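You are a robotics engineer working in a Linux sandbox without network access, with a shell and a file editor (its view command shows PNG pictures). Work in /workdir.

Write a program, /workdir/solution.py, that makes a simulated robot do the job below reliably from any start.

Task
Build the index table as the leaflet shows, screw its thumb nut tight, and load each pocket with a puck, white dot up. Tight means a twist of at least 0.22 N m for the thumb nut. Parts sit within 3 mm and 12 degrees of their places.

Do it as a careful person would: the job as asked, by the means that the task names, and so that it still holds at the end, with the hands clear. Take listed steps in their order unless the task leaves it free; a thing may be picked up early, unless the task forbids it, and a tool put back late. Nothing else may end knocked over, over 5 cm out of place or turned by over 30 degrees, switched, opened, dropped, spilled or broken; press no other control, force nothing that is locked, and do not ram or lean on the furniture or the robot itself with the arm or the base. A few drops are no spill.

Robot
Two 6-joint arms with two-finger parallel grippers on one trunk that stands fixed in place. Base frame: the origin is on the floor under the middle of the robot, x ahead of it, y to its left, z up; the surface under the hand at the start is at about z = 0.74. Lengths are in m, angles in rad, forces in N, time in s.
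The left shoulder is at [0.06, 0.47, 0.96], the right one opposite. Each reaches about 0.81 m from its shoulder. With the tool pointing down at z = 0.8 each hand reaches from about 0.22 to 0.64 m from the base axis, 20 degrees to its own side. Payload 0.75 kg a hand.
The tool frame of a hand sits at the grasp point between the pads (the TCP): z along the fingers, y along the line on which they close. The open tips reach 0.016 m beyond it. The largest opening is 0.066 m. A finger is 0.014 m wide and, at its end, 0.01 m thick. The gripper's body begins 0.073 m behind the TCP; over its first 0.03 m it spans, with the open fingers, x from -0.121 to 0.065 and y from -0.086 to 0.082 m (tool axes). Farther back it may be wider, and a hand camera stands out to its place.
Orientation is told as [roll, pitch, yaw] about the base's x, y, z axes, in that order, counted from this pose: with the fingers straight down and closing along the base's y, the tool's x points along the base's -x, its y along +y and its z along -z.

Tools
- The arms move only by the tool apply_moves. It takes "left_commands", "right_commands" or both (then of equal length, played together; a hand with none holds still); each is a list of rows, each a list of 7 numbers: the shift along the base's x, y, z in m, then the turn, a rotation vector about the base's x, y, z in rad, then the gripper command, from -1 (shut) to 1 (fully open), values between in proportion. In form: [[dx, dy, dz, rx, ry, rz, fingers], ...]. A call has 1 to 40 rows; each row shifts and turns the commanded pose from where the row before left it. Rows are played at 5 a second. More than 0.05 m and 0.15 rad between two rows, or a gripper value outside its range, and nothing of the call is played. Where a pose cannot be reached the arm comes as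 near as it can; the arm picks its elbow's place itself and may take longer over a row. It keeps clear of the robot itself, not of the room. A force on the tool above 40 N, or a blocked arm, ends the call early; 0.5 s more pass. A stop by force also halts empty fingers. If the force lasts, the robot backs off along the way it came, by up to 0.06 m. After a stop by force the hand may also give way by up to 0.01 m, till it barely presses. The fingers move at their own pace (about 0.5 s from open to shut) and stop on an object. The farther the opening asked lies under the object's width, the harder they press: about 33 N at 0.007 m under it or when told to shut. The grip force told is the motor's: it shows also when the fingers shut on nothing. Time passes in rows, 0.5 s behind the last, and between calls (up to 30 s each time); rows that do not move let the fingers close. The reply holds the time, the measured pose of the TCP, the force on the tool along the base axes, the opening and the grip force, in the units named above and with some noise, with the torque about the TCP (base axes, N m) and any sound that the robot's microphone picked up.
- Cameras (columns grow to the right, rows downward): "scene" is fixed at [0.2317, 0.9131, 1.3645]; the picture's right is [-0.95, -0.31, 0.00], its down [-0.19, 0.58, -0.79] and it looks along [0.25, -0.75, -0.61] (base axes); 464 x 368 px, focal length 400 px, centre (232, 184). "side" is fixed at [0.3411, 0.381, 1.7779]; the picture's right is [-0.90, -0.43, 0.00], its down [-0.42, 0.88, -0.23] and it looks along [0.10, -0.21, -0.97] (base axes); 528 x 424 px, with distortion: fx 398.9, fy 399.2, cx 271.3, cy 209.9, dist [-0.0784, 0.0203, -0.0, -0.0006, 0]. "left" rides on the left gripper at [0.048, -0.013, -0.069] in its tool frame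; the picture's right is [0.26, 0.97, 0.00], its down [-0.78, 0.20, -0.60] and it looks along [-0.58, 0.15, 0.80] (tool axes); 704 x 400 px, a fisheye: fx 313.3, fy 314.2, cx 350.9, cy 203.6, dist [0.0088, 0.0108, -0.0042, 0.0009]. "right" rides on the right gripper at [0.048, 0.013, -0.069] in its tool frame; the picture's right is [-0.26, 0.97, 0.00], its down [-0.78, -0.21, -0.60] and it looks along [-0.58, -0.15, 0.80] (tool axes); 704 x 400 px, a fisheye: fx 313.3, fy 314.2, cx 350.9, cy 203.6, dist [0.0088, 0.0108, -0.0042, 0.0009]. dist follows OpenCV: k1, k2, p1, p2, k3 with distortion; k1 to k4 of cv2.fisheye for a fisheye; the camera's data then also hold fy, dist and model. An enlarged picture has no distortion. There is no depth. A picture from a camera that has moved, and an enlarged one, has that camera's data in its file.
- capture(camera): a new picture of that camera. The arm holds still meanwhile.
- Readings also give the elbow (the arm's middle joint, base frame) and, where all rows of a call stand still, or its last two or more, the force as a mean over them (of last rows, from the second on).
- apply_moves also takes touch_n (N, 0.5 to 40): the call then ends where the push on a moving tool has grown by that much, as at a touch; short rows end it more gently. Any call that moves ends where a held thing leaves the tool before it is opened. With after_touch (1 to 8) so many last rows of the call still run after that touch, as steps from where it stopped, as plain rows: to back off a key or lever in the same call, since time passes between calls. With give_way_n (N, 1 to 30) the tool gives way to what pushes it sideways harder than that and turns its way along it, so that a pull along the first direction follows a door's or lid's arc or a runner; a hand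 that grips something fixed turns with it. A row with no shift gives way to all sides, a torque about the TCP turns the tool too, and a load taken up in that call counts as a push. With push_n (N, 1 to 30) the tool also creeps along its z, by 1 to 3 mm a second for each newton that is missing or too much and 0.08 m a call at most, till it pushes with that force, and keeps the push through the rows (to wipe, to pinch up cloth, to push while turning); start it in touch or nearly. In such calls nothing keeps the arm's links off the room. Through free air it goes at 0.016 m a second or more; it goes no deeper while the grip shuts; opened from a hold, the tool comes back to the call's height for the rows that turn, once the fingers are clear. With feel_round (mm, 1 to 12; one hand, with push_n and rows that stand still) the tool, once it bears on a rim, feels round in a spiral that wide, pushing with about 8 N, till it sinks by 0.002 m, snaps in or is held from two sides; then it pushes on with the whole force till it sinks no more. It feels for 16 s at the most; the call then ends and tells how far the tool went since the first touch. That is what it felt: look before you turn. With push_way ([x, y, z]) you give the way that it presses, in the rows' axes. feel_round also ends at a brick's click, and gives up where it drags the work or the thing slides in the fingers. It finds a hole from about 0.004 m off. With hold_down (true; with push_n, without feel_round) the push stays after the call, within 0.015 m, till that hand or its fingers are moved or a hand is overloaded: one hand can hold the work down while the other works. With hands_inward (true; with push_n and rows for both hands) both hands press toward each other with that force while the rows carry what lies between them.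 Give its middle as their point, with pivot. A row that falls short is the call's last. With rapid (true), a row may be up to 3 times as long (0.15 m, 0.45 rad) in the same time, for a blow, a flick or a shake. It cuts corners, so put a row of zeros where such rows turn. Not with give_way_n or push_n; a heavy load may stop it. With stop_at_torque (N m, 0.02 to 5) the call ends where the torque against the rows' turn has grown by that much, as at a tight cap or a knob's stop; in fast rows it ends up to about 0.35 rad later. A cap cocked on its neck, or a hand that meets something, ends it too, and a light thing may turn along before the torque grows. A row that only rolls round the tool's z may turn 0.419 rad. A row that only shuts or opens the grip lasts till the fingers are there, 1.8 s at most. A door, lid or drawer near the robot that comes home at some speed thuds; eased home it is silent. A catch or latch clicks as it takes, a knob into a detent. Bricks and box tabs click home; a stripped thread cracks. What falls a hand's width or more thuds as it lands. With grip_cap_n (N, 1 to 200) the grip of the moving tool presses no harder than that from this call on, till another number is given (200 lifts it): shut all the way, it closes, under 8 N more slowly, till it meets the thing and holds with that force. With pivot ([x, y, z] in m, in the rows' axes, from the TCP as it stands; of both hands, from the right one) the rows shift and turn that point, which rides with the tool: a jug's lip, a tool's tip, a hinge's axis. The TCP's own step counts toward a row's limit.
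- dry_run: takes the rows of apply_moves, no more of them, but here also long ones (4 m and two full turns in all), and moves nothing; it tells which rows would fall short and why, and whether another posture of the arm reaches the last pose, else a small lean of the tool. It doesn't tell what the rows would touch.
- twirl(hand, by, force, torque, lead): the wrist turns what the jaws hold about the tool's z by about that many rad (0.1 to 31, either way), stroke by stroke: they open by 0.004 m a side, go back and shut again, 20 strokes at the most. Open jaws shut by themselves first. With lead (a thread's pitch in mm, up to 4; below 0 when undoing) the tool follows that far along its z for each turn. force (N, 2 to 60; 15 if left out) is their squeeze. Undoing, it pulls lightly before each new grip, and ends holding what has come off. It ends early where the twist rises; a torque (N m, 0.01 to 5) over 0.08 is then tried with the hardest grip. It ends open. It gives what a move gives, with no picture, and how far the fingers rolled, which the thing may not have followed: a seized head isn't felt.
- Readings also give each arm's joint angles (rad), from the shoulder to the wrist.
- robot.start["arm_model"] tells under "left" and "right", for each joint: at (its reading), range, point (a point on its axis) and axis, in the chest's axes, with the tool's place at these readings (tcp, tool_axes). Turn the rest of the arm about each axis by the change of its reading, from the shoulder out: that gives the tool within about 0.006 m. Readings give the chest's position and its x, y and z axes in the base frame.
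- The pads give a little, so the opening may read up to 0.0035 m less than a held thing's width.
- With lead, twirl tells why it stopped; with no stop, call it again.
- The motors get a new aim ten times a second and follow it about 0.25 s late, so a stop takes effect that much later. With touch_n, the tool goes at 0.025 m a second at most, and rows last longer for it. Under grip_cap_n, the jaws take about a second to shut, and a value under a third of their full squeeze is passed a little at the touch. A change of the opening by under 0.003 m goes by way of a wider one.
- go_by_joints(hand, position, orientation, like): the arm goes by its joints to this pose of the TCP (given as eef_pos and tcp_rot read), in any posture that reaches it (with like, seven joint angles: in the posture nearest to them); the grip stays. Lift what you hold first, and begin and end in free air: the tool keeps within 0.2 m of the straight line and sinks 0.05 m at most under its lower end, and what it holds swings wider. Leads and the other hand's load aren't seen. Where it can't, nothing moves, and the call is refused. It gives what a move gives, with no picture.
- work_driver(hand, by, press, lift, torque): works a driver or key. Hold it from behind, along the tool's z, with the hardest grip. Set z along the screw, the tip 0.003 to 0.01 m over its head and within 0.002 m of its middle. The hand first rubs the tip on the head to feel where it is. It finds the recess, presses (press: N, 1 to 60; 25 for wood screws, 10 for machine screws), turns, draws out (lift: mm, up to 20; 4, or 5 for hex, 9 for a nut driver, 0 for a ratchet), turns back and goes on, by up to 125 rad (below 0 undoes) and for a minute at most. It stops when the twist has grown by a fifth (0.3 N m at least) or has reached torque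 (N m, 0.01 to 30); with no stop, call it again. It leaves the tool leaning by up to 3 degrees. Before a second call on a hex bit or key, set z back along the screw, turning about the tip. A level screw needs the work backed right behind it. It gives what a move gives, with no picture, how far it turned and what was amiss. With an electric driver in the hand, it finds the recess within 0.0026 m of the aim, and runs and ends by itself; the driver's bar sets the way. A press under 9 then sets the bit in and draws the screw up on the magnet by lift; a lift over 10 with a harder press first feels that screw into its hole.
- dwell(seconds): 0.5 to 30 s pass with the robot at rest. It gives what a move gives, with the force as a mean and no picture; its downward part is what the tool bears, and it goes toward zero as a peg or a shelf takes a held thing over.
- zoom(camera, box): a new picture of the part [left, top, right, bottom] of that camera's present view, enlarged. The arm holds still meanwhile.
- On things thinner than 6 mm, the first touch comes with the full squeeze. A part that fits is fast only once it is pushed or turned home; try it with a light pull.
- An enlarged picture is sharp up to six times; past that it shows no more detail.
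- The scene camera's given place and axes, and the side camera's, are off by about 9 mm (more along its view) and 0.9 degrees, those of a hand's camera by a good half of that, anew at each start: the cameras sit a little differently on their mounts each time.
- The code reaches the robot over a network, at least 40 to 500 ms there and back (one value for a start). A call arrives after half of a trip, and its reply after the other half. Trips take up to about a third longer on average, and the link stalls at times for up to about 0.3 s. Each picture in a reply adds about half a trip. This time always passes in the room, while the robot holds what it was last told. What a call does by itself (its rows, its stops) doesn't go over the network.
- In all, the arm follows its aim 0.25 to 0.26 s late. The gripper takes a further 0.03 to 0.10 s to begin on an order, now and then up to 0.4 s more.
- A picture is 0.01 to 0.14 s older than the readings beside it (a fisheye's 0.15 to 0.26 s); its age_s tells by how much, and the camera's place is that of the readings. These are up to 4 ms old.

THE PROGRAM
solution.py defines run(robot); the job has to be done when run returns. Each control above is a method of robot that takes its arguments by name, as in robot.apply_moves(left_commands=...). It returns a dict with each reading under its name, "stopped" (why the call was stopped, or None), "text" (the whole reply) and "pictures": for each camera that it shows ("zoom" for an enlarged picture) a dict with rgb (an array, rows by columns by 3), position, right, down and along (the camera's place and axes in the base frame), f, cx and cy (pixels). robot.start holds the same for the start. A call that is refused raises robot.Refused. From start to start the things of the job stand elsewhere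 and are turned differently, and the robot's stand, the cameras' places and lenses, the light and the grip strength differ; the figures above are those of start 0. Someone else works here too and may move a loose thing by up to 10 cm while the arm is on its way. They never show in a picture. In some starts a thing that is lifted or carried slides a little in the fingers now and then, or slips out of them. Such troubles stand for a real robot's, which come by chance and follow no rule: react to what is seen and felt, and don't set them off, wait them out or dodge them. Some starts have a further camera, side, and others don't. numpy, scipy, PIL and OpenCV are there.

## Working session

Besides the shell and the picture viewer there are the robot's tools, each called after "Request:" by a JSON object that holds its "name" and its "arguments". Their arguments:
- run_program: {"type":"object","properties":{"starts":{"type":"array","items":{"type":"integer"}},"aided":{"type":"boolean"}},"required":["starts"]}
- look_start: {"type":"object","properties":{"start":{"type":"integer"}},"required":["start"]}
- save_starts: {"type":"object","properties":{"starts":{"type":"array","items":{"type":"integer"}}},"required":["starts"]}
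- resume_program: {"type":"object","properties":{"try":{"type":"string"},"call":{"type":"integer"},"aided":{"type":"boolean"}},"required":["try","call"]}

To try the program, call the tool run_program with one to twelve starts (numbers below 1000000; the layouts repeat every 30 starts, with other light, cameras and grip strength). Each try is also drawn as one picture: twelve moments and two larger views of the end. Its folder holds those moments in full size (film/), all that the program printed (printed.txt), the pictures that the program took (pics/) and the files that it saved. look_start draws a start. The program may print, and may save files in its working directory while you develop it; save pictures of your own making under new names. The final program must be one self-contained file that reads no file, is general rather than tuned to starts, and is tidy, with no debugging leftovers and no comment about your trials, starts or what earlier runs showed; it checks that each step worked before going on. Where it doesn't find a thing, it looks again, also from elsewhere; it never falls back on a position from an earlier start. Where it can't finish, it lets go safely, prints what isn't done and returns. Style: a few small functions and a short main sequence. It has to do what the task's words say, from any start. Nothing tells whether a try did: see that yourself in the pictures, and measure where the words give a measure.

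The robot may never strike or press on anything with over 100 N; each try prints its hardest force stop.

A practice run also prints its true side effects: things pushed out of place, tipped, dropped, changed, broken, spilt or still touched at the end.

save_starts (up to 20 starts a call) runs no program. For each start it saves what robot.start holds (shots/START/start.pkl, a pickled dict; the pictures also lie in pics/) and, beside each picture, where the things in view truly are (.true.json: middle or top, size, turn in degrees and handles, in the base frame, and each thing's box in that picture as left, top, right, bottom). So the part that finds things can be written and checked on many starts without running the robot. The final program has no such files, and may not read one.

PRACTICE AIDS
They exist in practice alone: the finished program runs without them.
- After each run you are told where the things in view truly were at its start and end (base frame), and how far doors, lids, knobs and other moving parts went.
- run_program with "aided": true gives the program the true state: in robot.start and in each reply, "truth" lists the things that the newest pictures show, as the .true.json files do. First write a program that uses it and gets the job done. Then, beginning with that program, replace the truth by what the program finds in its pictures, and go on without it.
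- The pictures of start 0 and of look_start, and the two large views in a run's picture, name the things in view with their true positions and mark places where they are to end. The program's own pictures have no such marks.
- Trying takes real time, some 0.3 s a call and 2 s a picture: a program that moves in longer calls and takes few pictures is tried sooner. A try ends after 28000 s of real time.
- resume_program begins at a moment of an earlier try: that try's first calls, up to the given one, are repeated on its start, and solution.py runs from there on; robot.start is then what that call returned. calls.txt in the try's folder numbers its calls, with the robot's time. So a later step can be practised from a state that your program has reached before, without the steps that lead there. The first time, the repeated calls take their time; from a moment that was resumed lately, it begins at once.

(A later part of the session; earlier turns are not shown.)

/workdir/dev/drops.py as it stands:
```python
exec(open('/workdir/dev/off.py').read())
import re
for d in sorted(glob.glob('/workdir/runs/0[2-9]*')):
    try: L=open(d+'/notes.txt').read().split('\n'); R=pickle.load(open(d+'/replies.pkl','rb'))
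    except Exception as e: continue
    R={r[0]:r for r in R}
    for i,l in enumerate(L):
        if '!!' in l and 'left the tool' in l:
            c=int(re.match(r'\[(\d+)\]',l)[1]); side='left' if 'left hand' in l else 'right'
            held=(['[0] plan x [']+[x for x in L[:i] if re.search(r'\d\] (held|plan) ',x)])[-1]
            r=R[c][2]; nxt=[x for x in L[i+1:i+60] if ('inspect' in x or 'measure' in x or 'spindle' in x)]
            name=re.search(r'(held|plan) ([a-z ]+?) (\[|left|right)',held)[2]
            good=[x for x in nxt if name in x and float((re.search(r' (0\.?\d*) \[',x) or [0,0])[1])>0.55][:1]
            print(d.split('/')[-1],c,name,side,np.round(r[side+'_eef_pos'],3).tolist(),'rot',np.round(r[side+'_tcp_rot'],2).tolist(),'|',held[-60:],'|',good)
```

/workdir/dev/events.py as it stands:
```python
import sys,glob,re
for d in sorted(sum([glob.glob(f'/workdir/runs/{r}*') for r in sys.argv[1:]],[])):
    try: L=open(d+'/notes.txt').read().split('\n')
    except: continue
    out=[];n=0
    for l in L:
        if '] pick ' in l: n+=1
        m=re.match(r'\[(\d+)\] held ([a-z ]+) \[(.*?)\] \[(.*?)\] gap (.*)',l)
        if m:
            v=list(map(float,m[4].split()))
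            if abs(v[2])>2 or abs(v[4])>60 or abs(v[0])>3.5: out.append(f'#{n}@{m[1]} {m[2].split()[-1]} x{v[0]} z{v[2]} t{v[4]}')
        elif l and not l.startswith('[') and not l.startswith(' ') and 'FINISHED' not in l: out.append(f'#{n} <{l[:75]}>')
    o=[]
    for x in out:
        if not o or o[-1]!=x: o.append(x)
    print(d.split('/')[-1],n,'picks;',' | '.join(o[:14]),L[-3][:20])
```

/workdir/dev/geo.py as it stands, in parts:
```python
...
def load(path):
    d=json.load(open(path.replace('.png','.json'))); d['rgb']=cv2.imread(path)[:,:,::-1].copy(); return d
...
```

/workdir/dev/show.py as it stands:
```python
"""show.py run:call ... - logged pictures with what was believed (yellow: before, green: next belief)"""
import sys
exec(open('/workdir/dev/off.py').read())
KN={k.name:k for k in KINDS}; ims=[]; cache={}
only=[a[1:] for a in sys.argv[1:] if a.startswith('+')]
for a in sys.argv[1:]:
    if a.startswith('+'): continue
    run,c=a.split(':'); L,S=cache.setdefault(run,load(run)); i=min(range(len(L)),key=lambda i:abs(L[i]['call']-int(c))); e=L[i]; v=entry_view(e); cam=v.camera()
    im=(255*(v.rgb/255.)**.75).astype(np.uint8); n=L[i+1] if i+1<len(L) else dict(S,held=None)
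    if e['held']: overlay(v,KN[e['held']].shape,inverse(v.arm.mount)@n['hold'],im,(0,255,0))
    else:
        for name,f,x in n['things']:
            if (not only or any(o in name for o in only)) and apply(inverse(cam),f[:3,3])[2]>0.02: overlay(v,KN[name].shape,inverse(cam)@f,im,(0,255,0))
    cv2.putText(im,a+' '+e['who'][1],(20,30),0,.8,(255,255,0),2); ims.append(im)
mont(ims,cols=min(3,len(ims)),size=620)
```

```bash
cd /workdir; python3 dev/events.py 035; python3 dev/drops.py | grep ^035; sed -n '/checkpoint clamp/,$p' runs/035_start74/notes.txt | cut -c1-200 | head -70
```

```text
035_start45 17 picks; #5 <the geneva cross was not gripped> | #11@365 nut x-0.3 z-3.9 t21.9 | #14@537 puck x-0.5 z-6.1 t-3.0 | #14 <the work puck has slid in the fingers> FINISHED True
035_start46 17 picks; #1 <the ball bearing was not gripped> | #4@179 spindle x0.4 z-3.5 t-21.6 | #17@736 puck x0.2 z-4.8 t-27.8 FINISHED True
035_start61 15 picks; #2 <the ball bearing does not go in> | #2@281 bearing x-0.8 z-0.0 t66.9 FINISHED True
035_start62 15 picks; #6@232 sleeve x0.7 z-3.4 t1.1 FINISHED True
035_start63 17 picks;  FINISHED True
035_start64 15 picks; #3@155 crank x1.2 z3.0 t-2.5 | #8 <the clamp washer was not gripped> FINISHED True
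035_start66 13 picks;  FINISHED True
035_start67 17 picks; #5 <the geneva cross is no longer where it was> FINISHED True
035_start68 18 picks; #3@167 crank x-1.7 z-3.7 t10.4 | #3 <the drive crank has slid in the fingers> | #17@672 puck x0.4 z-2.5 t-0.2 FINISHED True
035_start69 17 picks; #2 <the ball bearing does not go in> | #2 <the left arm ended its move early: stopped in row 1 (left hand): the force > | #11 <the nut has missed its thread> FINISHED True
035_start71 17 picks; #3@178 spindle x0.2 z-2.7 t-4.9 | #5@246 cross x-0.8 z-3.2 t33.9 | #9 <the left arm ended its move early: stopped in row 12 (left hand): the held > | #14 <the left arm ended its move early: stopped in row 1 (left hand): the held t> | #17@662 puck x-0.2 z-5.8 t-11.0 FINISHED True
035_start74 13 picks; #1 <the work puck is no longer where it was> | #4 <the spindle does not come up with the hand> | #9@337 sleeve x-0.0 z-3.9 t-2.3 | #13 <NOT DONE the work puck is not fitted ['work puck', 'work puck', 'work puck'> FINISHED False
035_start71 360 clamp washer left [0.39, 0.102, 0.884] rot [0.08, 0.02, -0.83] | 0.83 0.83 0.83 0.83] [-0.1 0.8 -0.1 3.1 11.7 0.0] gap 0.0324 | ['[372] inspect clamp washer 0.83 [0.3642 0.0444 0.7422] 0.0']
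035_start71 583 work puck left [0.326, 0.166, 0.794] rot [0.03, -0.14, 0.28] | ork puck left cost 0.72 0.72 lean 0.1 [0.4526 0.1539 0.8270] | ['[589] measure work puck 0.82 [0.2 -14.3 -0.2 5.3 -0.6 -0.0]']
[403] == checkpoint clamp washer real 1307 s cpu 198 s sim 837 s
[403] plan thumb nut left cost 0.31 0.31 lean 0.0 [0.5083 0.2066 0.8668]
[406] measure thumb nut 0.81 [-1.1 0.5 1.3 -1.7 12.1 -0.1]
[408] pick thumb nut [-0.1 0.1 0.1 -0.1 0.1 -1.0]
[410] lifted 0.0305 -3.0
[411] held thumb nut [0.77 0.76 0.76 0.77] [-1.4 0.2 0.1 -2.6 20.7 0.0] gap 0.0341
[416] held thumb nut [0.88 0.88 0.88 0.88] [0.1 0.2 0.1 -5.4 -3.9 -0.0] gap 0.0341
[424]   lined up [-0.3 0.4 0.0 1.4 -0.6 1.8] 2.9
[425]   dip 0.0065 [-0.3 0.0 -1.0 0.2 1.7 -1.6] [-0.70 0.30 0.70]
[426]   sink 1.5 [-0.1 -0.0 0.1 -1.4 0.4 0.4] [4.10 -2.40 4.30]
[432] held thumb nut [0.83 0.83 0.83 0.83] [0.2 0.2 -0.2 -5.1 0.3 -0.0] gap 0.0339
[432] thread 5.7 [0.6 0.4 -1.0 -0.3 -0.8 589.4]
[436] measure thumb nut 0.84 [0.7 0.6 -0.5 3.7 -6.9 0.0]
[436] stroke plan left 0.31 0.0
[441] measure thumb nut 0.86 [-0.4 -0.3 -0.1 1.7 2.9 -0.0]
[443] pick thumb nut [0.8 -0.4 0.1 1.3 3.0 -0.5]
[454] stroke 5.71 [0.00 0.14 0.10 0.13 0.13 0.11 0.11 0.10 0.14 0.11 0.09] 0.0346 [-0.2 -0.5 -1.3 -1.0 -6.6 9.7]
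[469] stroke 5.71 [0.11 0.09 0.09 0.12 0.13 0.14 0.09 0.11 0.07 0.10 0.11 0.11] 0.0346 [0.6 -0.4 -0.9 -1.0 -6.9 7.7]
[484] stroke 5.71 [0.11 0.11 0.13 0.12 0.14 0.12 0.13 0.13 0.11 0.13 0.10 0.10] 0.0348 [-0.2 -0.0 -1.1 -0.1 -4.1 4.7]
[499] stroke 5.71 [0.10 0.10 0.12 0.14 0.14 0.11 0.15 0.11 0.09 0.09 0.15 0.16] 0.0348 [0.0 -0.6 -0.9 -0.8 -6.1 0.7]
[515] stroke 5.71 [0.15 0.16 0.09 0.09 0.13 0.08 0.12 0.12 0.16 0.12 0.12 0.11] 0.0349 [-1.2 -0.4 -0.8 2.6 -1.4 11.6]
[531] stroke 3.64 [0.11 0.12 0.15 0.20 0.29 0.29 0.41 0.41 0.46 0.44 0.52 0.53] 0.0341 [-0.6 1.8 -0.6 6.2 0.5 24.9]
[539] measure thumb nut 0.79 [-0.1 -0.6 -0.5 -12.5 9.2 0.1]
[539] == checkpoint thumb nut real 1763 s cpu 208 s sim 1104 s
[542] measure index disc 0.77 [0.0 0.1 1.3 1.0 4.2 -96.1]
[542] plan work puck left cost inf inf lean 0.3 [0.5637 0.2005 0.8270]
[545] measure work puck 0.77 [-0.1 -0.9 -0.0 -0.6 3.3 0.1]
[545] plan work puck left cost inf inf lean 0.3 [0.5637 0.2005 0.8270]
[548] measure work puck 0.76 [0.4 0.1 0.2 -0.4 6.7 -0.0]
[548] plan work puck left cost inf inf lean 0.3 [0.5637 0.2005 0.8270]
[551] measure work puck 0.76 [-0.5 0.3 -0.4 -0.8 7.4 0.0]
[551] plan work puck left cost inf inf lean 0.3 [0.5637 0.2005 0.8270]
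[554] measure work puck 0.76 [-0.1 -0.1 -0.0 -0.2 8.2 0.0]
[554] plan work puck left cost inf inf lean 0.3 [0.5637 0.2005 0.8270]
[557] measure work puck 0.76 [0.6 -0.4 0.6 -1.6 5.8 0.0]
[557] plan work puck left cost inf inf lean 0.3 [0.5637 0.2005 0.8270]
[560] measure work puck 0.76 [-0.4 0.4 -0.2 -0.7 8.0 0.0]
[560] plan work puck left cost inf inf lean 0.3 [0.5637 0.2005 0.8270]
[563] measure work puck 0.75 [-0.0 0.1 -0.3 0.0 8.3 0.0]
[563] plan work puck left cost inf inf lean 0.3 [0.5637 0.2005 0.8270]
[565] measure work puck 0.75 [-0.4 0.1 -0.8 -0.3 8.7 0.0]
[565] plan work puck left cost inf inf lean 0.3 [0.5637 0.2005 0.8270]
[567] measure work puck 0.74 [1.6 -0.8 1.3 -3.5 3.4 0.0]
[567] plan work puck left cost inf inf lean 0.3 [0.5637 0.2005 0.8270]
[570] measure work puck 0.76 [-0.0 -0.1 -0.1 -2.6 4.6 0.0]
NOT DONE the work puck is not fitted ['work puck', 'work puck', 'work puck', 'work puck']
FINISHED False
[574] == checkpoint end real 1834 s cpu 223 s sim 1154 s
```

```bash
cd /workdir; grep -n -B22 -A25 '!! stopped' runs/035_start69/notes.txt | cut -c1-250
```

```text
70-[160]   dip 0.0095 [-1.1 -0.5 -2.3 6.3 4.9 1.8] [-4.00 1.00 2.80]
71-[161]   rub [-0.9 -0.4 -2.3 3.1 2.6 6.0] [2.30 -0.70 4.70]
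72-[162]   dip 0.0125 [-0.8 -0.3 -2.4 4.1 5.1 4.9] [-4.00 2.00 6.60]
73-[163]   rub [-0.6 -0.3 -2.2 1.1 7.3 9.9] [-7.50 2.60 5.90]
74-[165] held ball bearing [0.76 0.76 0.76 0.76] [-0.1 0.3 0.0 -3.2 -0.7 -0.0] gap 0.0334
75-[167]   lined up [0.1 0.0 0.0 0.8 -0.7 0.5] -0.7
76-[168]   dip 0.0065 [0.1 0.5 -0.3 3.1 4.5 -2.4] [-5.30 1.90 0.40]
77-[169]   dip 0.0095 [-0.7 0.4 -2.3 4.9 8.4 -2.3] [-0.20 -1.10 2.50]
78-[170]   dip 0.0125 [-0.6 0.4 -2.3 6.0 11.1 -1.4] [-1.80 -0.10 7.20]
79-[171]   rub [-0.4 -0.1 -2.2 6.9 11.5 -0.4] [-5.60 1.90 4.70]
80-[172]   dip 0.0155 [-0.4 -0.1 -2.3 8.0 14.2 -0.5] [-5.40 1.00 7.80]
81-[173]   rub [-0.4 -0.1 -2.0 9.6 16.1 6.4] [-6.80 1.50 8.00]
82-[175] held ball bearing [0.76 0.76 0.76 0.75] [-0.0 0.3 0.0 -4.1 2.8 0.0] gap 0.0334
83-[179]   lined up [0.0 0.3 0.0 -1.9 -3.2 -1.8] 0.9
84-[180]   dip 0.0065 [-1.4 0.1 -2.2 3.9 5.7 2.0] [-2.60 0.70 -0.30]
85-[181]   dip 0.0095 [-0.5 -0.2 -2.4 4.4 7.0 1.9] [2.10 -0.50 6.10]
86-[182]   rub [-0.5 -0.1 -2.4 1.9 6.3 16.0] [2.20 -0.80 4.60]
87-[183]   dip 0.0125 [-0.4 -0.1 -2.4 3.0 8.9 15.8] [-4.40 1.40 9.10]
88-[184]   rub [-0.4 -0.1 -2.4 -0.3 12.1 25.8] [-2.40 0.00 9.10]
89-the ball bearing does not go in
90-[186] held ball bearing [0.72 0.72 0.72 0.72] [0.1 0.3 -0.1 -2.9 4.2 0.0] gap 0.0334
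91-[187]   sink 1.5 [1.2 0.6 -0.7 7.5 4.9 -0.8] [-2.00 1.90 14.20]
92:[189] !! stopped in row 1 (left hand): the force on the tool passed its limit at 40 N (the readings are from after the stop); the commanded pose is now the measured one None []
93-the left arm ended its move early: stopped in row 1 (left hand): the force on the tool passed its limit at 40 N (the readings are from after the stop); the commanded pose is now the measured one
94-[194] measure ball bearing 0.76 [2.3 -0.5 -1.7 -8.1 -15.0 0.8]
95-[194] plan ball bearing left cost 0.19 0.19 lean 0.0 [0.5037 0.3129 0.7700]
96-[197] measure ball bearing 0.7 [-0.5 0.0 1.1 -18.7 2.0 0.6]
97-[201] pick ball bearing [-0.2 0.8 0.7 4.0 0.8 -4.3]
98-[203] lifted 0.0326 -1.8
99-[204] held ball bearing [0.68 0.68 0.68 0.68] [-0.6 0.3 0.5 1.0 11.8 -0.0] gap 0.0336
100-[208] held ball bearing [0.73 0.73 0.73 0.73] [-0.2 0.2 0.3 -2.3 1.5 0.0] gap 0.0336
101-[216]   lined up [0.1 -0.5 0.0 -3.4 -6.6 -1.9] 2.4
102-[217]   dip 0.0065 [-1.3 0.2 -2.5 5.5 12.0 2.2] [-4.10 1.20 0.40]
103-[218]   sink 1.5 [-0.2 -0.1 1.0 0.3 3.5 0.5] [2.30 -2.60 5.90]
104-[222] measure ball bearing 0.76 [-0.1 -0.2 0.5 -7.8 -0.7 -0.0]
105-[222] == checkpoint ball bearing real 808 s cpu 100 s sim 526 s
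106-[222] plan spindle left cost 2.74 2.74 lean 0.7 [0.5037 0.3129 0.7570]
107-[226] measure spindle 0.6 [1.8 1.3 0.2 -3.7 -9.3 62.1]
108-[230] pick spindle [-0.1 0.5 1.0 6.9 -1.5 -0.8]
109-[232] lifted 0.0281 -2.7
110-[234] held spindle [0.57 0.57 0.57 0.57] [-0.3 0.2 -1.2 5.1 2.9 0.4] gap 0.0113
111-[237] held spindle [0.77 0.77 0.77 0.77] [0.1 0.1 -0.1 -1.4 1.3 0.1] gap 0.0113
112-[239]   lined up [0.4 -0.3 0.0 -7.0 -1.0 -0.4] -0.9
113-[240]   dip 0.0065 [-0.3 1.0 -1.4 7.5 -1.7 1.5] [6.90 -0.60 -1.20]
114-[241]   dip 0.0095 [-0.8 0.4 -5.1 7.4 2.7 1.1] [5.60 -1.10 -1.60]
115-[242]   sink 1.5 [-0.7 -0.2 -0.6 2.7 2.8 -0.4] [1.40 -0.50 -0.30]
116-[246] measure spindle 0.61 [0.2 0.5 1.3 -14.6 12.2 81.8]
117-[246] == checkpoint spindle real 851 s cpu 104 s sim 576 s
```

```bash
cd /workdir; grep -n "" runs/035_start69/notes.txt | sed -n '28,70p' | cut -c1-200; python3 - <<'E'
import pickle,numpy as np
R=pickle.load(open('/workdir/runs/035_start69/replies.pkl','rb'))
for c,n,r,k in R:
    if 183<=c<=192: print(c,n,r['left_eef_pos'],r['left_tcp_rot'],r['left_contact_force'],r['left_finger_gap'],r['left_grip_force'],len(k.get('left_commands',[])),np.round(np.sum(k.get('left_commands',[[0]*7]),0)[:6],4))
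E
python3 dev/show.py 035_start69:175 035_start69:186 035_start69:194
```

```text
28:[82] room work puck 0.61 inf 0.0004 0.0
29:[86] measure work puck 0.79 [0.4 -0.3 -0.8 4.9 0.4 -0.3]
30:[93] pick work puck [-0.7 0.3 -0.5 -4.2 2.5 2.9]
31:[95] lifted 0.0378 -1.2
32:[97] held work puck [0.84 0.84 0.84 0.84] [-1.3 0.4 0.2 -0.9 6.4 0.0] gap 0.0364
33:[100] held work puck [0.82 0.82 0.82 0.82] [-0.1 0.4 0.0 -0.7 -0.1 -0.0] gap 0.0364
34:[101]   sink 1.5 [-3.8 -2.1 -0.2 -1.7 10.0 -0.3] [-4.10 -1.20 4.00]
35:[106] measure work puck 0.76 [-2.7 -2.8 -0.0 0.6 2.3 -0.0]
36:[106] room work puck 0.01 0.01 0.0016 0.0
37:[106] room work puck 0.02 0.62 0.0005 0.01
38:[106] == checkpoint room real 600 s cpu 86 s sim 265 s
39:[106] plan ball bearing left cost 0.64 0.64 lean 0.0 [0.5037 0.3129 0.7700]
40:[109] measure ball bearing 0.68 [2.8 2.0 -1.6 21.3 10.4 22.6]
41:[113] pick ball bearing [-0.8 0.6 1.0 -3.1 3.3 1.3]
42:[115] lifted 0.032 -2.6
43:[116] held ball bearing [0.67 0.67 0.67 0.67] [-1.4 0.3 0.9 2.5 -42.9 -0.0] gap 0.0335
44:[120] held ball bearing [0.75 0.75 0.75 0.75] [-0.1 0.3 0.1 -2.7 11.7 0.0] gap 0.0335
45:[126]   lined up [-0.4 0.1 0.0 -6.0 3.3 -0.3] 0.8
46:[127]   dip 0.0065 [-1.0 0.4 -1.7 7.8 0.3 0.9] [-1.80 0.80 1.20]
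47:[128]   dip 0.0095 [-1.0 0.3 -1.8 7.8 0.3 0.9] [-1.60 1.30 3.30]
48:[129]   rub [-1.0 -0.1 -1.7 6.2 2.0 6.0] [-3.00 0.20 5.10]
49:[130]   dip 0.0125 [-1.1 -0.1 -1.8 7.2 4.6 5.9] [-4.90 1.30 7.40]
50:[131]   rub [-0.7 -0.3 -1.8 5.9 3.1 10.9] [-0.10 -0.60 8.40]
51:[133] held ball bearing [0.75 0.75 0.76 0.75] [-0.2 0.3 -0.0 -3.8 2.1 -0.0] gap 0.0336
52:[136]   lined up [0.2 -0.4 0.0 -6.9 -2.1 3.5] -0.0
53:[137]   dip 0.0065 [-1.1 0.4 -1.9 6.8 5.3 -1.0] [-1.80 0.90 0.90]
54:[138]   dip 0.0095 [-0.9 0.5 -2.0 8.8 6.2 4.0] [0.10 0.20 5.00]
55:[139]   rub [-1.1 0.3 -1.9 9.0 6.5 10.9] [-3.50 0.50 4.10]
56:[140]   dip 0.0125 [-1.1 0.4 -2.0 10.5 8.3 12.9] [-4.70 1.80 5.20]
57:[141]   rub [-0.8 -0.2 -1.9 8.8 7.8 19.9] [-1.30 -0.90 7.40]
58:[142]   dip 0.0155 [-0.7 -0.2 -1.9 10.7 10.8 20.8] [-3.10 1.10 9.40]
59:[143]   rub [-0.4 -0.3 -1.7 10.9 11.2 31.7] [-5.10 2.50 9.60]
60:[145] held ball bearing [0.76 0.76 0.76 0.76] [-0.1 0.3 -0.1 -4.9 3.8 0.0] gap 0.0336
61:[148]   lined up [-0.0 0.5 0.0 -6.0 -2.6 -0.6] 1.8
62:[149]   dip 0.0065 [-0.9 2.3 -0.3 9.5 3.0 -3.0] [-5.40 0.70 1.80]
63:[150]   dip 0.0095 [-0.9 0.5 -1.7 8.9 7.1 -3.9] [-5.40 1.70 3.70]
64:[151]   rub [-0.5 0.3 -1.7 5.9 3.7 -5.8] [1.30 -0.70 3.90]
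65:[152]   dip 0.0125 [-0.4 0.3 -1.9 7.0 6.2 -7.9] [-5.70 1.60 8.50]
66:[153]   rub [-0.3 -0.0 -1.9 7.1 6.4 -2.9] [-2.90 0.60 8.60]
67:[156] held ball bearing [0.75 0.75 0.75 0.75] [-0.1 0.3 0.1 -3.4 15.8 0.0] gap 0.0336
68:[158]   lined up [-0.4 -0.3 0.0 -1.9 2.0 -1.7] -0.4
69:[159]   dip 0.0065 [-1.2 -0.3 -2.2 5.6 1.3 -0.1] [3.80 -1.10 1.50]
70:[160]   dip 0.0095 [-1.1 -0.5 -2.3 6.3 4.9 1.8] [-4.00 1.00 2.80]
183 apply_moves [0.5075, 0.3081, 0.7929] [0.035, 0.035, -1.211] [-4.4, 1.4, 9.1] 0.0334 31.8 7 [ 0.0001  0.0001 -0.003  -0.0004  0.0059  0.014 ]
184 apply_moves [0.5076, 0.3082, 0.7929] [0.031, 0.033, -1.201] [-2.4, 0.0, 9.1] 0.0334 32.3 18 [ 0.      0.      0.     -0.0002 -0.0012  0.0003]
185 apply_moves [0.3541, 0.202, 0.7614] [0.035, 0.007, -0.721] [2.1, -1.9, -1.8] 0.0334 32.5 20 [-0.1545 -0.1083 -0.0252 -0.039  -0.0141  0.4863]
187 apply_moves [0.3546, 0.2016, 0.7576] [0.035, -0.002, -0.717] [-2.0, 1.9, 14.2] 0.0334 32.4 4 [-0.0019  0.0014 -0.0147  0.0015  0.0049 -0.0008]
188 apply_moves [0.3546, 0.2017, 0.7575] [0.033, 0.002, -0.719] [-5.9, 4.8, 11.7] 0.0334 32.3 1 [ 0.0031 -0.0011  0.0022  0.0019 -0.0019 -0.0007]
189 apply_moves [0.3551, 0.2026, 0.7559] [0.033, 0.004, -0.717] [-0.7, 0.8, 1.2] 0.0472 0.1 2 [0. 0. 0. 0. 0. 0.]
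190 apply_moves [0.3552, 0.2027, 0.7559] [0.033, 0.004, -0.717] [0.1, -0.5, -0.7] 0.0587 0.0 2 [0. 0. 0. 0. 0. 0.]
191 apply_moves [0.3538, 0.2056, 0.8382] [0.04, 0.009, -0.71] [1.5, -0.7, -0.9] 0.0587 0.0 9 [-0.0004  0.0026  0.0852  0.005  -0.005   0.008 ]
192 apply_moves [0.3518, 0.2043, 0.8552] [0.038, -0.019, -0.749] [1.7, -2.0, -1.3] 0.0587 0.2 6 [-0.0033  0.0005  0.016  -0.0173 -0.0183 -0.0402]
```

View /tmp/a.png

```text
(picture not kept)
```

```bash
cd /workdir; sed -n '/checkpoint room/,/checkpoint ball/p' runs/035_start61/notes.txt | cut -c1-170
```

```text
[156] == checkpoint room real 943 s cpu 201 s sim 404 s
[156] plan ball bearing right cost 0.83 3.22 lean 0.2 [0.3305 0.0026 0.7400]
[160] measure ball bearing 0.76 [1.0 -2.3 -2.6 -0.9 5.4 0.4]
[166] pick ball bearing [-0.2 0.3 0.2 1.9 -1.2 0.9]
[168] lifted 0.0263 -2.1
[170] held ball bearing [0.76 0.76 0.76 0.76] [1.0 0.2 0.3 10.5 3.9 -0.0] gap 0.0335
[173] held ball bearing [0.77 0.77 0.77 0.77] [0.0 0.2 -0.0 8.4 -1.5 0.0] gap 0.0335
[174]   sink 1.5 [0.8 -1.7 1.3 -5.1 -1.3 0.9] [-1.40 -2.70 1.80]
[175]   sink 3 [0.8 -1.2 1.2 -3.7 2.4 -2.4] [-1.90 -2.40 4.00]
[179] measure ball bearing 0.8 [0.5 -1.1 1.2 2.9 14.6 -0.0]
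[179] plan ball bearing left cost 0.59 0.59 lean 0.1 [0.5012 0.0650 0.7700]
[184] measure ball bearing 0.75 [0.6 -0.4 -2.5 -17.4 3.2 -0.0]
[191] pick ball bearing [0.6 0.7 0.9 4.5 -5.6 -1.0]
[193] lifted 0.0325 -2.1
[195] held ball bearing [0.71 0.71 0.71 0.71] [-0.4 0.5 1.2 6.3 5.8 0.0] gap 0.0336
[199] held ball bearing [0.77 0.77 0.77 0.77] [-0.1 0.4 0.2 -0.5 2.7 0.0] gap 0.0336
[205]   lined up [0.1 -0.0 0.0 5.6 -1.1 -1.8] -1.1
[206]   dip 0.0065 [0.8 0.5 -2.0 -5.5 -4.3 0.1] [5.70 -5.30 0.40]
[207]   dip 0.0095 [0.9 0.7 -2.0 -3.9 -5.8 0.4] [-4.60 3.60 -0.70]
[208]   rub [1.7 0.0 0.6 -3.8 -5.9 4.3] [-11.20 9.80 1.30]
[209]   dip 0.0125 [1.3 0.5 -2.0 -0.6 -2.7 4.0] [-5.70 4.20 1.90]
[210]   dip 0.0155 [1.3 0.5 -2.1 5.0 -0.7 1.9] [-8.60 8.40 3.30]
[211]   rub [1.2 0.3 -2.1 0.7 -0.2 7.7] [-10.10 9.00 3.10]
[214] held ball bearing [0.77 0.77 0.77 0.77] [-0.2 0.4 0.1 -0.8 17.1 0.0] gap 0.0336
[218]   lined up [0.1 -0.1 0.0 -0.1 -1.2 3.5] 0.5
[219]   dip 0.0065 [-0.4 0.8 -0.1 4.3 4.1 -2.4] [-4.00 3.50 1.00]
[220]   dip 0.0095 [0.6 0.4 -2.0 5.0 5.4 -0.5] [2.10 -2.60 0.40]
[221]   dip 0.0125 [1.5 0.2 -2.1 5.7 3.5 2.7] [-8.60 7.00 2.90]
[222]   rub [0.4 0.3 -2.1 4.4 7.2 6.2] [-10.20 8.40 2.60]
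[223]   dip 0.0155 [0.9 -0.5 -2.2 3.8 9.1 7.9] [5.20 -5.10 8.40]
[224]   rub [0.9 -0.3 -2.0 5.7 9.8 12.9] [-10.80 9.70 5.40]
[227] held ball bearing [0.78 0.78 0.78 0.78] [-0.0 0.4 -0.0 -2.8 6.2 0.0] gap 0.0336
[230]   lined up [-0.0 -0.4 0.0 -5.2 2.0 3.0] 3.1
[231]   dip 0.0065 [0.2 2.0 0.6 0.6 -0.2 0.5] [3.70 -2.60 0.10]
[232]   dip 0.0095 [-0.6 1.5 0.3 0.6 6.1 1.6] [-6.90 5.00 0.60]
[233]   rub [0.2 1.6 -0.1 -1.2 5.4 10.6] [0.20 0.40 -0.10]
[234]   dip 0.0125 [0.3 0.8 -1.9 -3.2 11.0 12.7] [-0.70 0.70 1.50]
[235]   dip 0.0155 [0.3 0.8 -1.8 -0.3 15.1 16.2] [-9.60 8.90 1.70]
[236]   rub [1.1 -0.3 -1.8 -6.6 14.9 23.9] [-4.90 3.90 3.50]
[239] held ball bearing [0.77 0.77 0.77 0.77] [-0.1 0.4 0.1 -3.4 14.5 0.0] gap 0.0336
[244]   lined up [0.1 -0.6 0.0 3.8 -9.8 0.1] 1.0
[245]   dip 0.0065 [-1.1 -1.0 0.4 -11.4 5.1 -0.6] [-3.20 3.00 3.90]
[246]   rub [0.4 -0.3 -1.7 -13.4 2.1 10.8] [2.00 -0.60 3.30]
[247]   dip 0.0095 [0.5 -0.3 -1.7 -13.5 2.1 8.8] [-9.90 10.30 4.00]
[248]   rub [1.0 -0.2 -1.8 -16.6 5.1 14.2] [1.90 -0.90 7.60]
[249]   dip 0.0125 [1.1 -0.2 -1.9 -16.9 3.0 13.5] [-7.60 7.30 8.10]
[250]   rub [1.1 -0.3 -1.9 -15.7 5.5 13.1] [-7.30 7.00 7.60]
[253] held ball bearing [0.79 0.79 0.79 0.79] [-0.2 0.4 -0.1 -1.8 24.8 0.0] gap 0.0336
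[258]   lined up [0.1 -0.3 0.0 -4.6 4.0 -1.1] 2.1
[259]   dip 0.0065 [0.9 -0.1 -1.6 7.2 -6.2 2.5] [3.60 -2.70 0.10]
[260]   dip 0.0095 [1.0 -0.0 -1.7 7.6 -7.2 2.7] [-5.90 4.00 2.70]
[261]   rub [1.1 -0.1 -1.7 5.7 -4.7 7.1] [-6.90 3.60 1.20]
[262]   dip 0.0125 [1.2 -0.1 -1.8 5.7 -4.7 7.1] [-5.40 5.00 3.20]
[263]   rub [1.3 -0.3 -1.8 4.0 -5.4 14.2] [6.20 -5.00 5.80]
[264]   dip 0.0155 [1.2 -0.3 -1.9 4.2 -3.2 12.8] [-9.70 7.80 5.00]
[265]   rub [1.3 -0.5 -2.0 4.3 -0.1 20.2] [1.70 -1.70 8.70]
[268] held ball bearing [0.78 0.78 0.78 0.78] [-0.6 0.4 0.1 -5.4 46.9 0.0] gap 0.0336
[272]   lined up [-0.1 0.3 0.0 7.9 -2.7 -0.5] 0.1
[273]   dip 0.0065 [-0.1 0.8 -0.5 -9.8 -4.6 1.0] [6.50 -5.40 1.20]
[274]   dip 0.0095 [0.5 1.1 -1.5 -6.4 -5.5 -1.5] [-6.60 6.00 1.00]
[275]   dip 0.0125 [1.2 0.8 -1.9 -3.9 -6.6 -3.1] [-4.20 3.10 2.50]
[276]   rub [1.4 0.0 -1.6 -6.7 -4.6 1.2] [-1.60 -0.30 2.20]
[277]   dip 0.0155 [1.4 0.1 -1.9 -3.2 0.7 1.2] [-9.90 9.40 5.40]
[278]   rub [1.3 -0.6 -1.7 -3.0 0.7 8.2] [-10.20 8.30 4.30]
the ball bearing does not go in
[281] held ball bearing [0.77 0.77 0.77 0.77] [-0.8 0.4 -0.0 -7.9 66.9 0.0] gap 0.0335
[282]   sink 1.5 [2.5 2.1 -0.2 1.0 -5.0 -4.2] [-1.70 6.50 9.50]
[287] measure ball bearing 0.71 [2.2 0.9 -0.1 8.4 9.5 -0.1]
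[287] plan ball bearing left cost 1.06 1.06 lean 0.2 [0.5012 0.0650 0.7700]
[291] measure ball bearing 0.75 [-0.0 -0.1 -0.0 5.7 12.6 -0.2]
[295] pick ball bearing [0.2 0.4 -0.1 0.5 -12.6 5.4]
[297] lifted 0.0287 -2.7
[299] held ball bearing [0.72 0.72 0.72 0.72] [-0.7 0.5 -0.1 10.1 13.7 -0.0] gap 0.0336
[303] held ball bearing [0.76 0.76 0.76 0.76] [-0.0 0.5 0.0 7.3 3.7 0.0] gap 0.0336
[309]   lined up [-0.2 0.2 0.0 -0.0 -1.7 -1.4] 0.5
[310]   dip 0.0065 [0.7 0.1 -1.3 -0.9 -1.3 2.4] [1.00 -0.10 -1.10]
[311]   dip 0.0095 [0.2 0.6 -4.2 1.0 3.3 1.3] [-4.10 2.60 -0.40]
[312]   sink 1.5 [1.2 -0.1 -0.6 -3.6 -4.7 3.3] [9.80 -7.60 2.80]
[316] measure ball bearing 0.74 [0.2 -0.6 0.3 2.2 5.8 -0.3]
[316] == checkpoint ball bearing real 1244 s cpu 220 s sim 753 s
```

```bash
cd /workdir; sed -n '1,/checkpoint room/p' runs/035_start61/notes.txt | cut -c1-130 | awk '{printf "%s | ", $0} END{print ""}' | cut -c1-5000; for r in 034_start45 035_start74; do grep -B6 -A12 "does not come up" runs/$r/notes.txt | cut -c1-170; echo; done
```

```text
[56] board 0.4 [0.5528 -0.2713 0.7395] -1.5638076620269912 | [57] inspect index disc 0.94 [0.5036 0.2465 0.7419] 0.01 | [58] inspect drive crank 0.86 [0.4318 -0.3240 0.7393] 0.0 | [59] inspect geneva cross 0.9 [0.4064 -0.0742 0.7386] 0.01 | [60] inspect clamp washer 0 [0.6977 0.0415 0.7400] 0.0 | [61] inspect clamp washer 0.29 [0.4506 0.0256 0.7317] 0.0 | [62] inspect clamp washer 0.39 [0.4392 0.0663 0.7434] 0.57 | [64] inspect ball bearing 0.79 [0.6158 -0.1854 0.7411] 0.01 | [65] inspect work puck 0.83 [0.3632 0.2338 0.7415] 0.0 | [66] inspect work puck 0.77 [0.4374 -0.1894 0.7396] 0.0 | [67] inspect thumb nut 0.85 [0.3839 0.1027 0.7429] 0.0 | [68] inspect thumb nut 0.46 [0.6032 -0.1850 0.7434] 0.18 | [69] inspect spacer sleeve 0.44 [0.5542 -0.2724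 0.7456] 0.53 | [70] inspect thumb nut 0.09 [0.4407 -0.3355 0.7358] 0.0 | [74] board 0.22 [0.2135 -0.1530 0.7400] -1.9095862628850881 | [75] inspect clamp washer 0.88 [0.2979 -0.0702 0.7400] 0.0 | [76] inspect spacer sleeve 0.53 [0.5529 -0.2716 0.7478] 0.0 | [77] inspect spacer sleeve 0.33 [0.5486 -0.1400 0.7349] 0.0 | [78] inspect spacer sleeve 0.11 [0.2487 0.0278 0.7525] 0.0 | [81] board 0.21 [0.2049 -0.0657 0.7400] -2.2000887959782 | [82] inspect thumb nut 0.54 [0.3166 0.0733 0.7473] 0.22 | [83] inspect spacer sleeve 0.6 [0.5527 -0.2731 0.7486] 0.0 | [84] inspect thumb nut 0.36 [0.7087 0.0318 0.7323] 0.01 | [87] board 0.33 [0.2361 0.0914 0.7400] 1.4275407850805693 | [88] inspect thumb nut 0.46 [0.3059 0.0853 0.7385] 0.0 | [89] inspect spacer sleeve 0.43 [0.5522 -0.2040 0.7329] 0.0 | [90] inspect spacer sleeve 0.2 [0.7109 -0.1458 0.7539] 0.0 | [93] inspect spacer sleeve 0.27 [0.4912 -0.0046 0.7382] 0.0 | [94] inspect thumb nut 0.24 [0.4885 0.1534 0.7333] 0.0 | [95] inspect work puck 0.07 [0.5555 -0.0373 0.7572] 0.0 | [98] inspect thumb nut 0.28 [0.7044 0.0515 0.7613] 0.0 | [99] inspect spacer sleeve 0.32 [0.4909 -0.0031 0.7350] 0.0 | [100] inspect thumb nut 0.41 [0.5038 0.2537 0.7427] 0.01 | [105] board 0.16 [0.7832 0.5527 0.7400] 0.04998533511785082 | [106] inspect spacer sleeve 0.4 [0.2967 -0.1974 0.7353] 0.87 | [107] inspect spacer sleeve 0.16 [0.2456 -0.1738 0.7409] 0.0 | [108] inspect spacer sleeve 0.46 [0.3177 -0.1791 0.7324] 0.81 | [112] board 0.17 [0.7642 0.5188 0.7399] -0.21736269659673804 | [113] inspect thumb nut 0.4 [0.6794 0.2088 0.7363] 0.37 | [114] inspect spacer sleeve 0.23 [0.2398 0.1127 0.7404] 0.0 | [118] board 0.36 [0.3005 0.0935 0.7399] 1.4519212940179933 | [119] inspect work puck 0 [0.3062 0.4435 0.7400] 0.0 | [120] inspect work puck 0.84 [0.3304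 0.3049 0.7408] 0.01 | [121] inspect spacer sleeve 0.21 [0.2344 0.4582 0.7406] 0.0 | [122] inspect spacer sleeve 0.18 [0.2355 0.2242 0.7538] 0.0 | [125] board 0.2 [0.3101 0.4481 0.7400] -0.8612926203113609 | [126] inspect work puck 0.8 [0.3089 0.4579 0.7394] 0.01 | [127] inspect spacer sleeve 0.12 [0.4676 0.1591 0.7395] 0.0 | [128] inspect spacer sleeve 0.33 [0.6855 -0.0404 0.7422] 0.0 | [129] inspect thumb nut 0.1 [0.2403 0.4911 0.7398] 0.0 | [133] board 0.41 [0.4474 0.0823 0.7400] 1.3945495716574619 | [134] inspect thumb nut 0.17 [0.2581 0.0188 0.7535] 0.0 | [135] inspect spacer sleeve 0.46 [0.6854 0.2286 0.7436] 0.0 | [136] inspect thumb nut 0.25 [0.6158 -0.1802 0.7330] 0.0 | [140] board 0.23 [0.2373 0.5199 0.7401] 1.3790505622369937 | [141] inspect spacer sleeve 0.27 [0.3672 -0.2181 0.7344] 0.0 | [142] inspect spacer sleeve 0.31 [0.3570 -0.1882 0.7378] 0.63 | [143] inspect spacer sleeve 0.22 [0.2393 -0.1244 0.7401] 0.0 | [146] inspect thumb nut 0.29 [0.5547 -0.2781 0.7423] 0.0 | [150] inspect spacer sleeve 0.88 [0.3063 0.0912 0.7398] 0.0 | [153] board 0.29 [0.5108 0.0135 0.7400] 0.09108747453569513 | [156] board 0.68 [0.5527 -0.2731 0.7396] -1.550509870771202 | [156] == checkpoint surveyed real 926 s cpu 188 s sim 404 s | [156] room drive crank 0.05 0.01 -0.0007 0.0 | [156] room geneva cross 0.01 0.01 -0.0014 0.01 | [156] room spacer sleeve 0.01 0.01 -0.0002 0.0 | [156] room index disc 0.02 0.02 0.0019 0.01 | [156] room clamp washer 0.0 0.0 0.0 0.0 | [156] room thumb nut 0.0 0.48 0.0029 0.0 | [156] room work puck 0.01 0.01 0.0015 0.0 | [156] room work puck 0.01 0.01 -0.0004 0.0 | [156] room work puck 0.01 0.01 0.0008 0.01 | [156] room work puck 0.03 0.03 -0.0006 0.01 | [156] == checkpoint room real 943 s cpu 201 s sim 404 s | 
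[114] measure ball bearing 0.77 [0.9 -0.4 0.6 -6.3 -6.4 -0.1]
[114] == checkpoint ball bearing real 586 s cpu 91 s sim 279 s
[114] plan spindle right cost 3.2 3.2 lean 0.85 [0.5023 0.1188 0.7570]
[118] measure spindle 0.5 [3.2 -0.9 -0.4 -6.4 -8.6 -60.1]
[125] pick spindle [0.0 0.6 0.9 -3.8 -1.7 3.4]
[127] lifted 0.027 -4.0
the spindle does not come up with the hand
[134] measure spindle 0.65 [1.8 -0.0 -3.2 2.5 -3.8 22.4]
[134] plan spindle right cost 3.28 3.28 lean 0.85 [0.5023 0.1188 0.7570]
[137] measure spindle 0.58 [-3.0 -1.0 2.1 9.2 -0.5 -6.8]
[141] pick spindle [-0.9 0.3 -0.7 -3.0 2.4 0.1]
[143] lifted 0.026 -2.8
[144] held spindle [0.71 0.71 0.71 0.71] [0.5 0.1 -0.2 1.7 0.7 0.0] gap 0.0114
[147] held spindle [0.77 0.77 0.77 0.77] [-0.5 0.1 -0.3 3.2 2.5 -0.0] gap 0.0114
[150]   lined up [0.2 0.2 0.0 -2.6 -6.3 3.3] 1.0
[151]   dip 0.0065 [-1.8 -2.4 -6.0 -10.5 12.4 -5.1] [-1.90 -2.30 -0.30]
[152]   sink 1.5 [-0.5 -0.9 -0.3 -5.5 5.2 -0.6] [0.60 0.90 3.40]
[156] measure spindle 0.61 [0.7 0.4 0.2 15.8 -14.6 -84.8]
[156] == checkpoint spindle real 645 s cpu 95 s sim 365 s

[191]   sink 1.5 [-0.4 -1.8 1.1 5.2 12.1 -2.1] [0.70 -1.70 -1.10]
[195] measure spindle 0.58 [0.4 0.0 -0.1 -6.8 1.1 1.1]
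[195] plan spindle left cost 0.09 0.09 lean 0.0 [0.5083 0.2066 0.7570]
[199] measure spindle 0.72 [-0.6 0.6 -0.0 -9.1 -0.2 44.3]
[203] pick spindle [0.3 0.3 0.3 0.3 -3.8 -2.8]
[205] lifted 0.0317 -0.3
the spindle does not come up with the hand
[212] measure spindle 0.76 [-1.8 -2.2 0.0 0.0 1.8 -20.3]
[212] plan spindle left cost 0.12 0.12 lean 0.0 [0.5083 0.2066 0.7570]
[216] measure spindle 0.77 [0.1 -0.0 -0.4 -1.2 3.5 -2.4]
[220] pick spindle [0.5 0.2 0.8 1.9 1.2 3.5]
[222] lifted 0.0284 -2.0
[224] held spindle [0.78 0.78 0.78 0.78] [-1.0 0.1 0.6 -3.2 3.2 0.2] gap 0.0112
[227] held spindle [0.73 0.73 0.73 0.65] [0.0 -0.2 -0.8 -6.7 8.3 0.2] gap 0.0112
[230]   lined up [0.4 -0.4 0.0 -1.2 -2.9 2.5] -0.2
[231]   dip 0.0065 [0.4 -0.2 -2.7 -2.7 -1.6 -2.3] [3.30 -2.30 -0.60]
[232]   dip 0.0095 [0.2 -0.5 -4.3 -4.2 -3.0 -2.2] [1.80 -1.20 0.80]
[233]   sink 1.5 [-0.1 -0.2 -1.5 -1.8 0.4 -2.6] [6.10 -3.60 3.30]
[238] measure spindle 0.72 [-0.2 -0.2 0.9 -4.2 -2.7 11.8]
```

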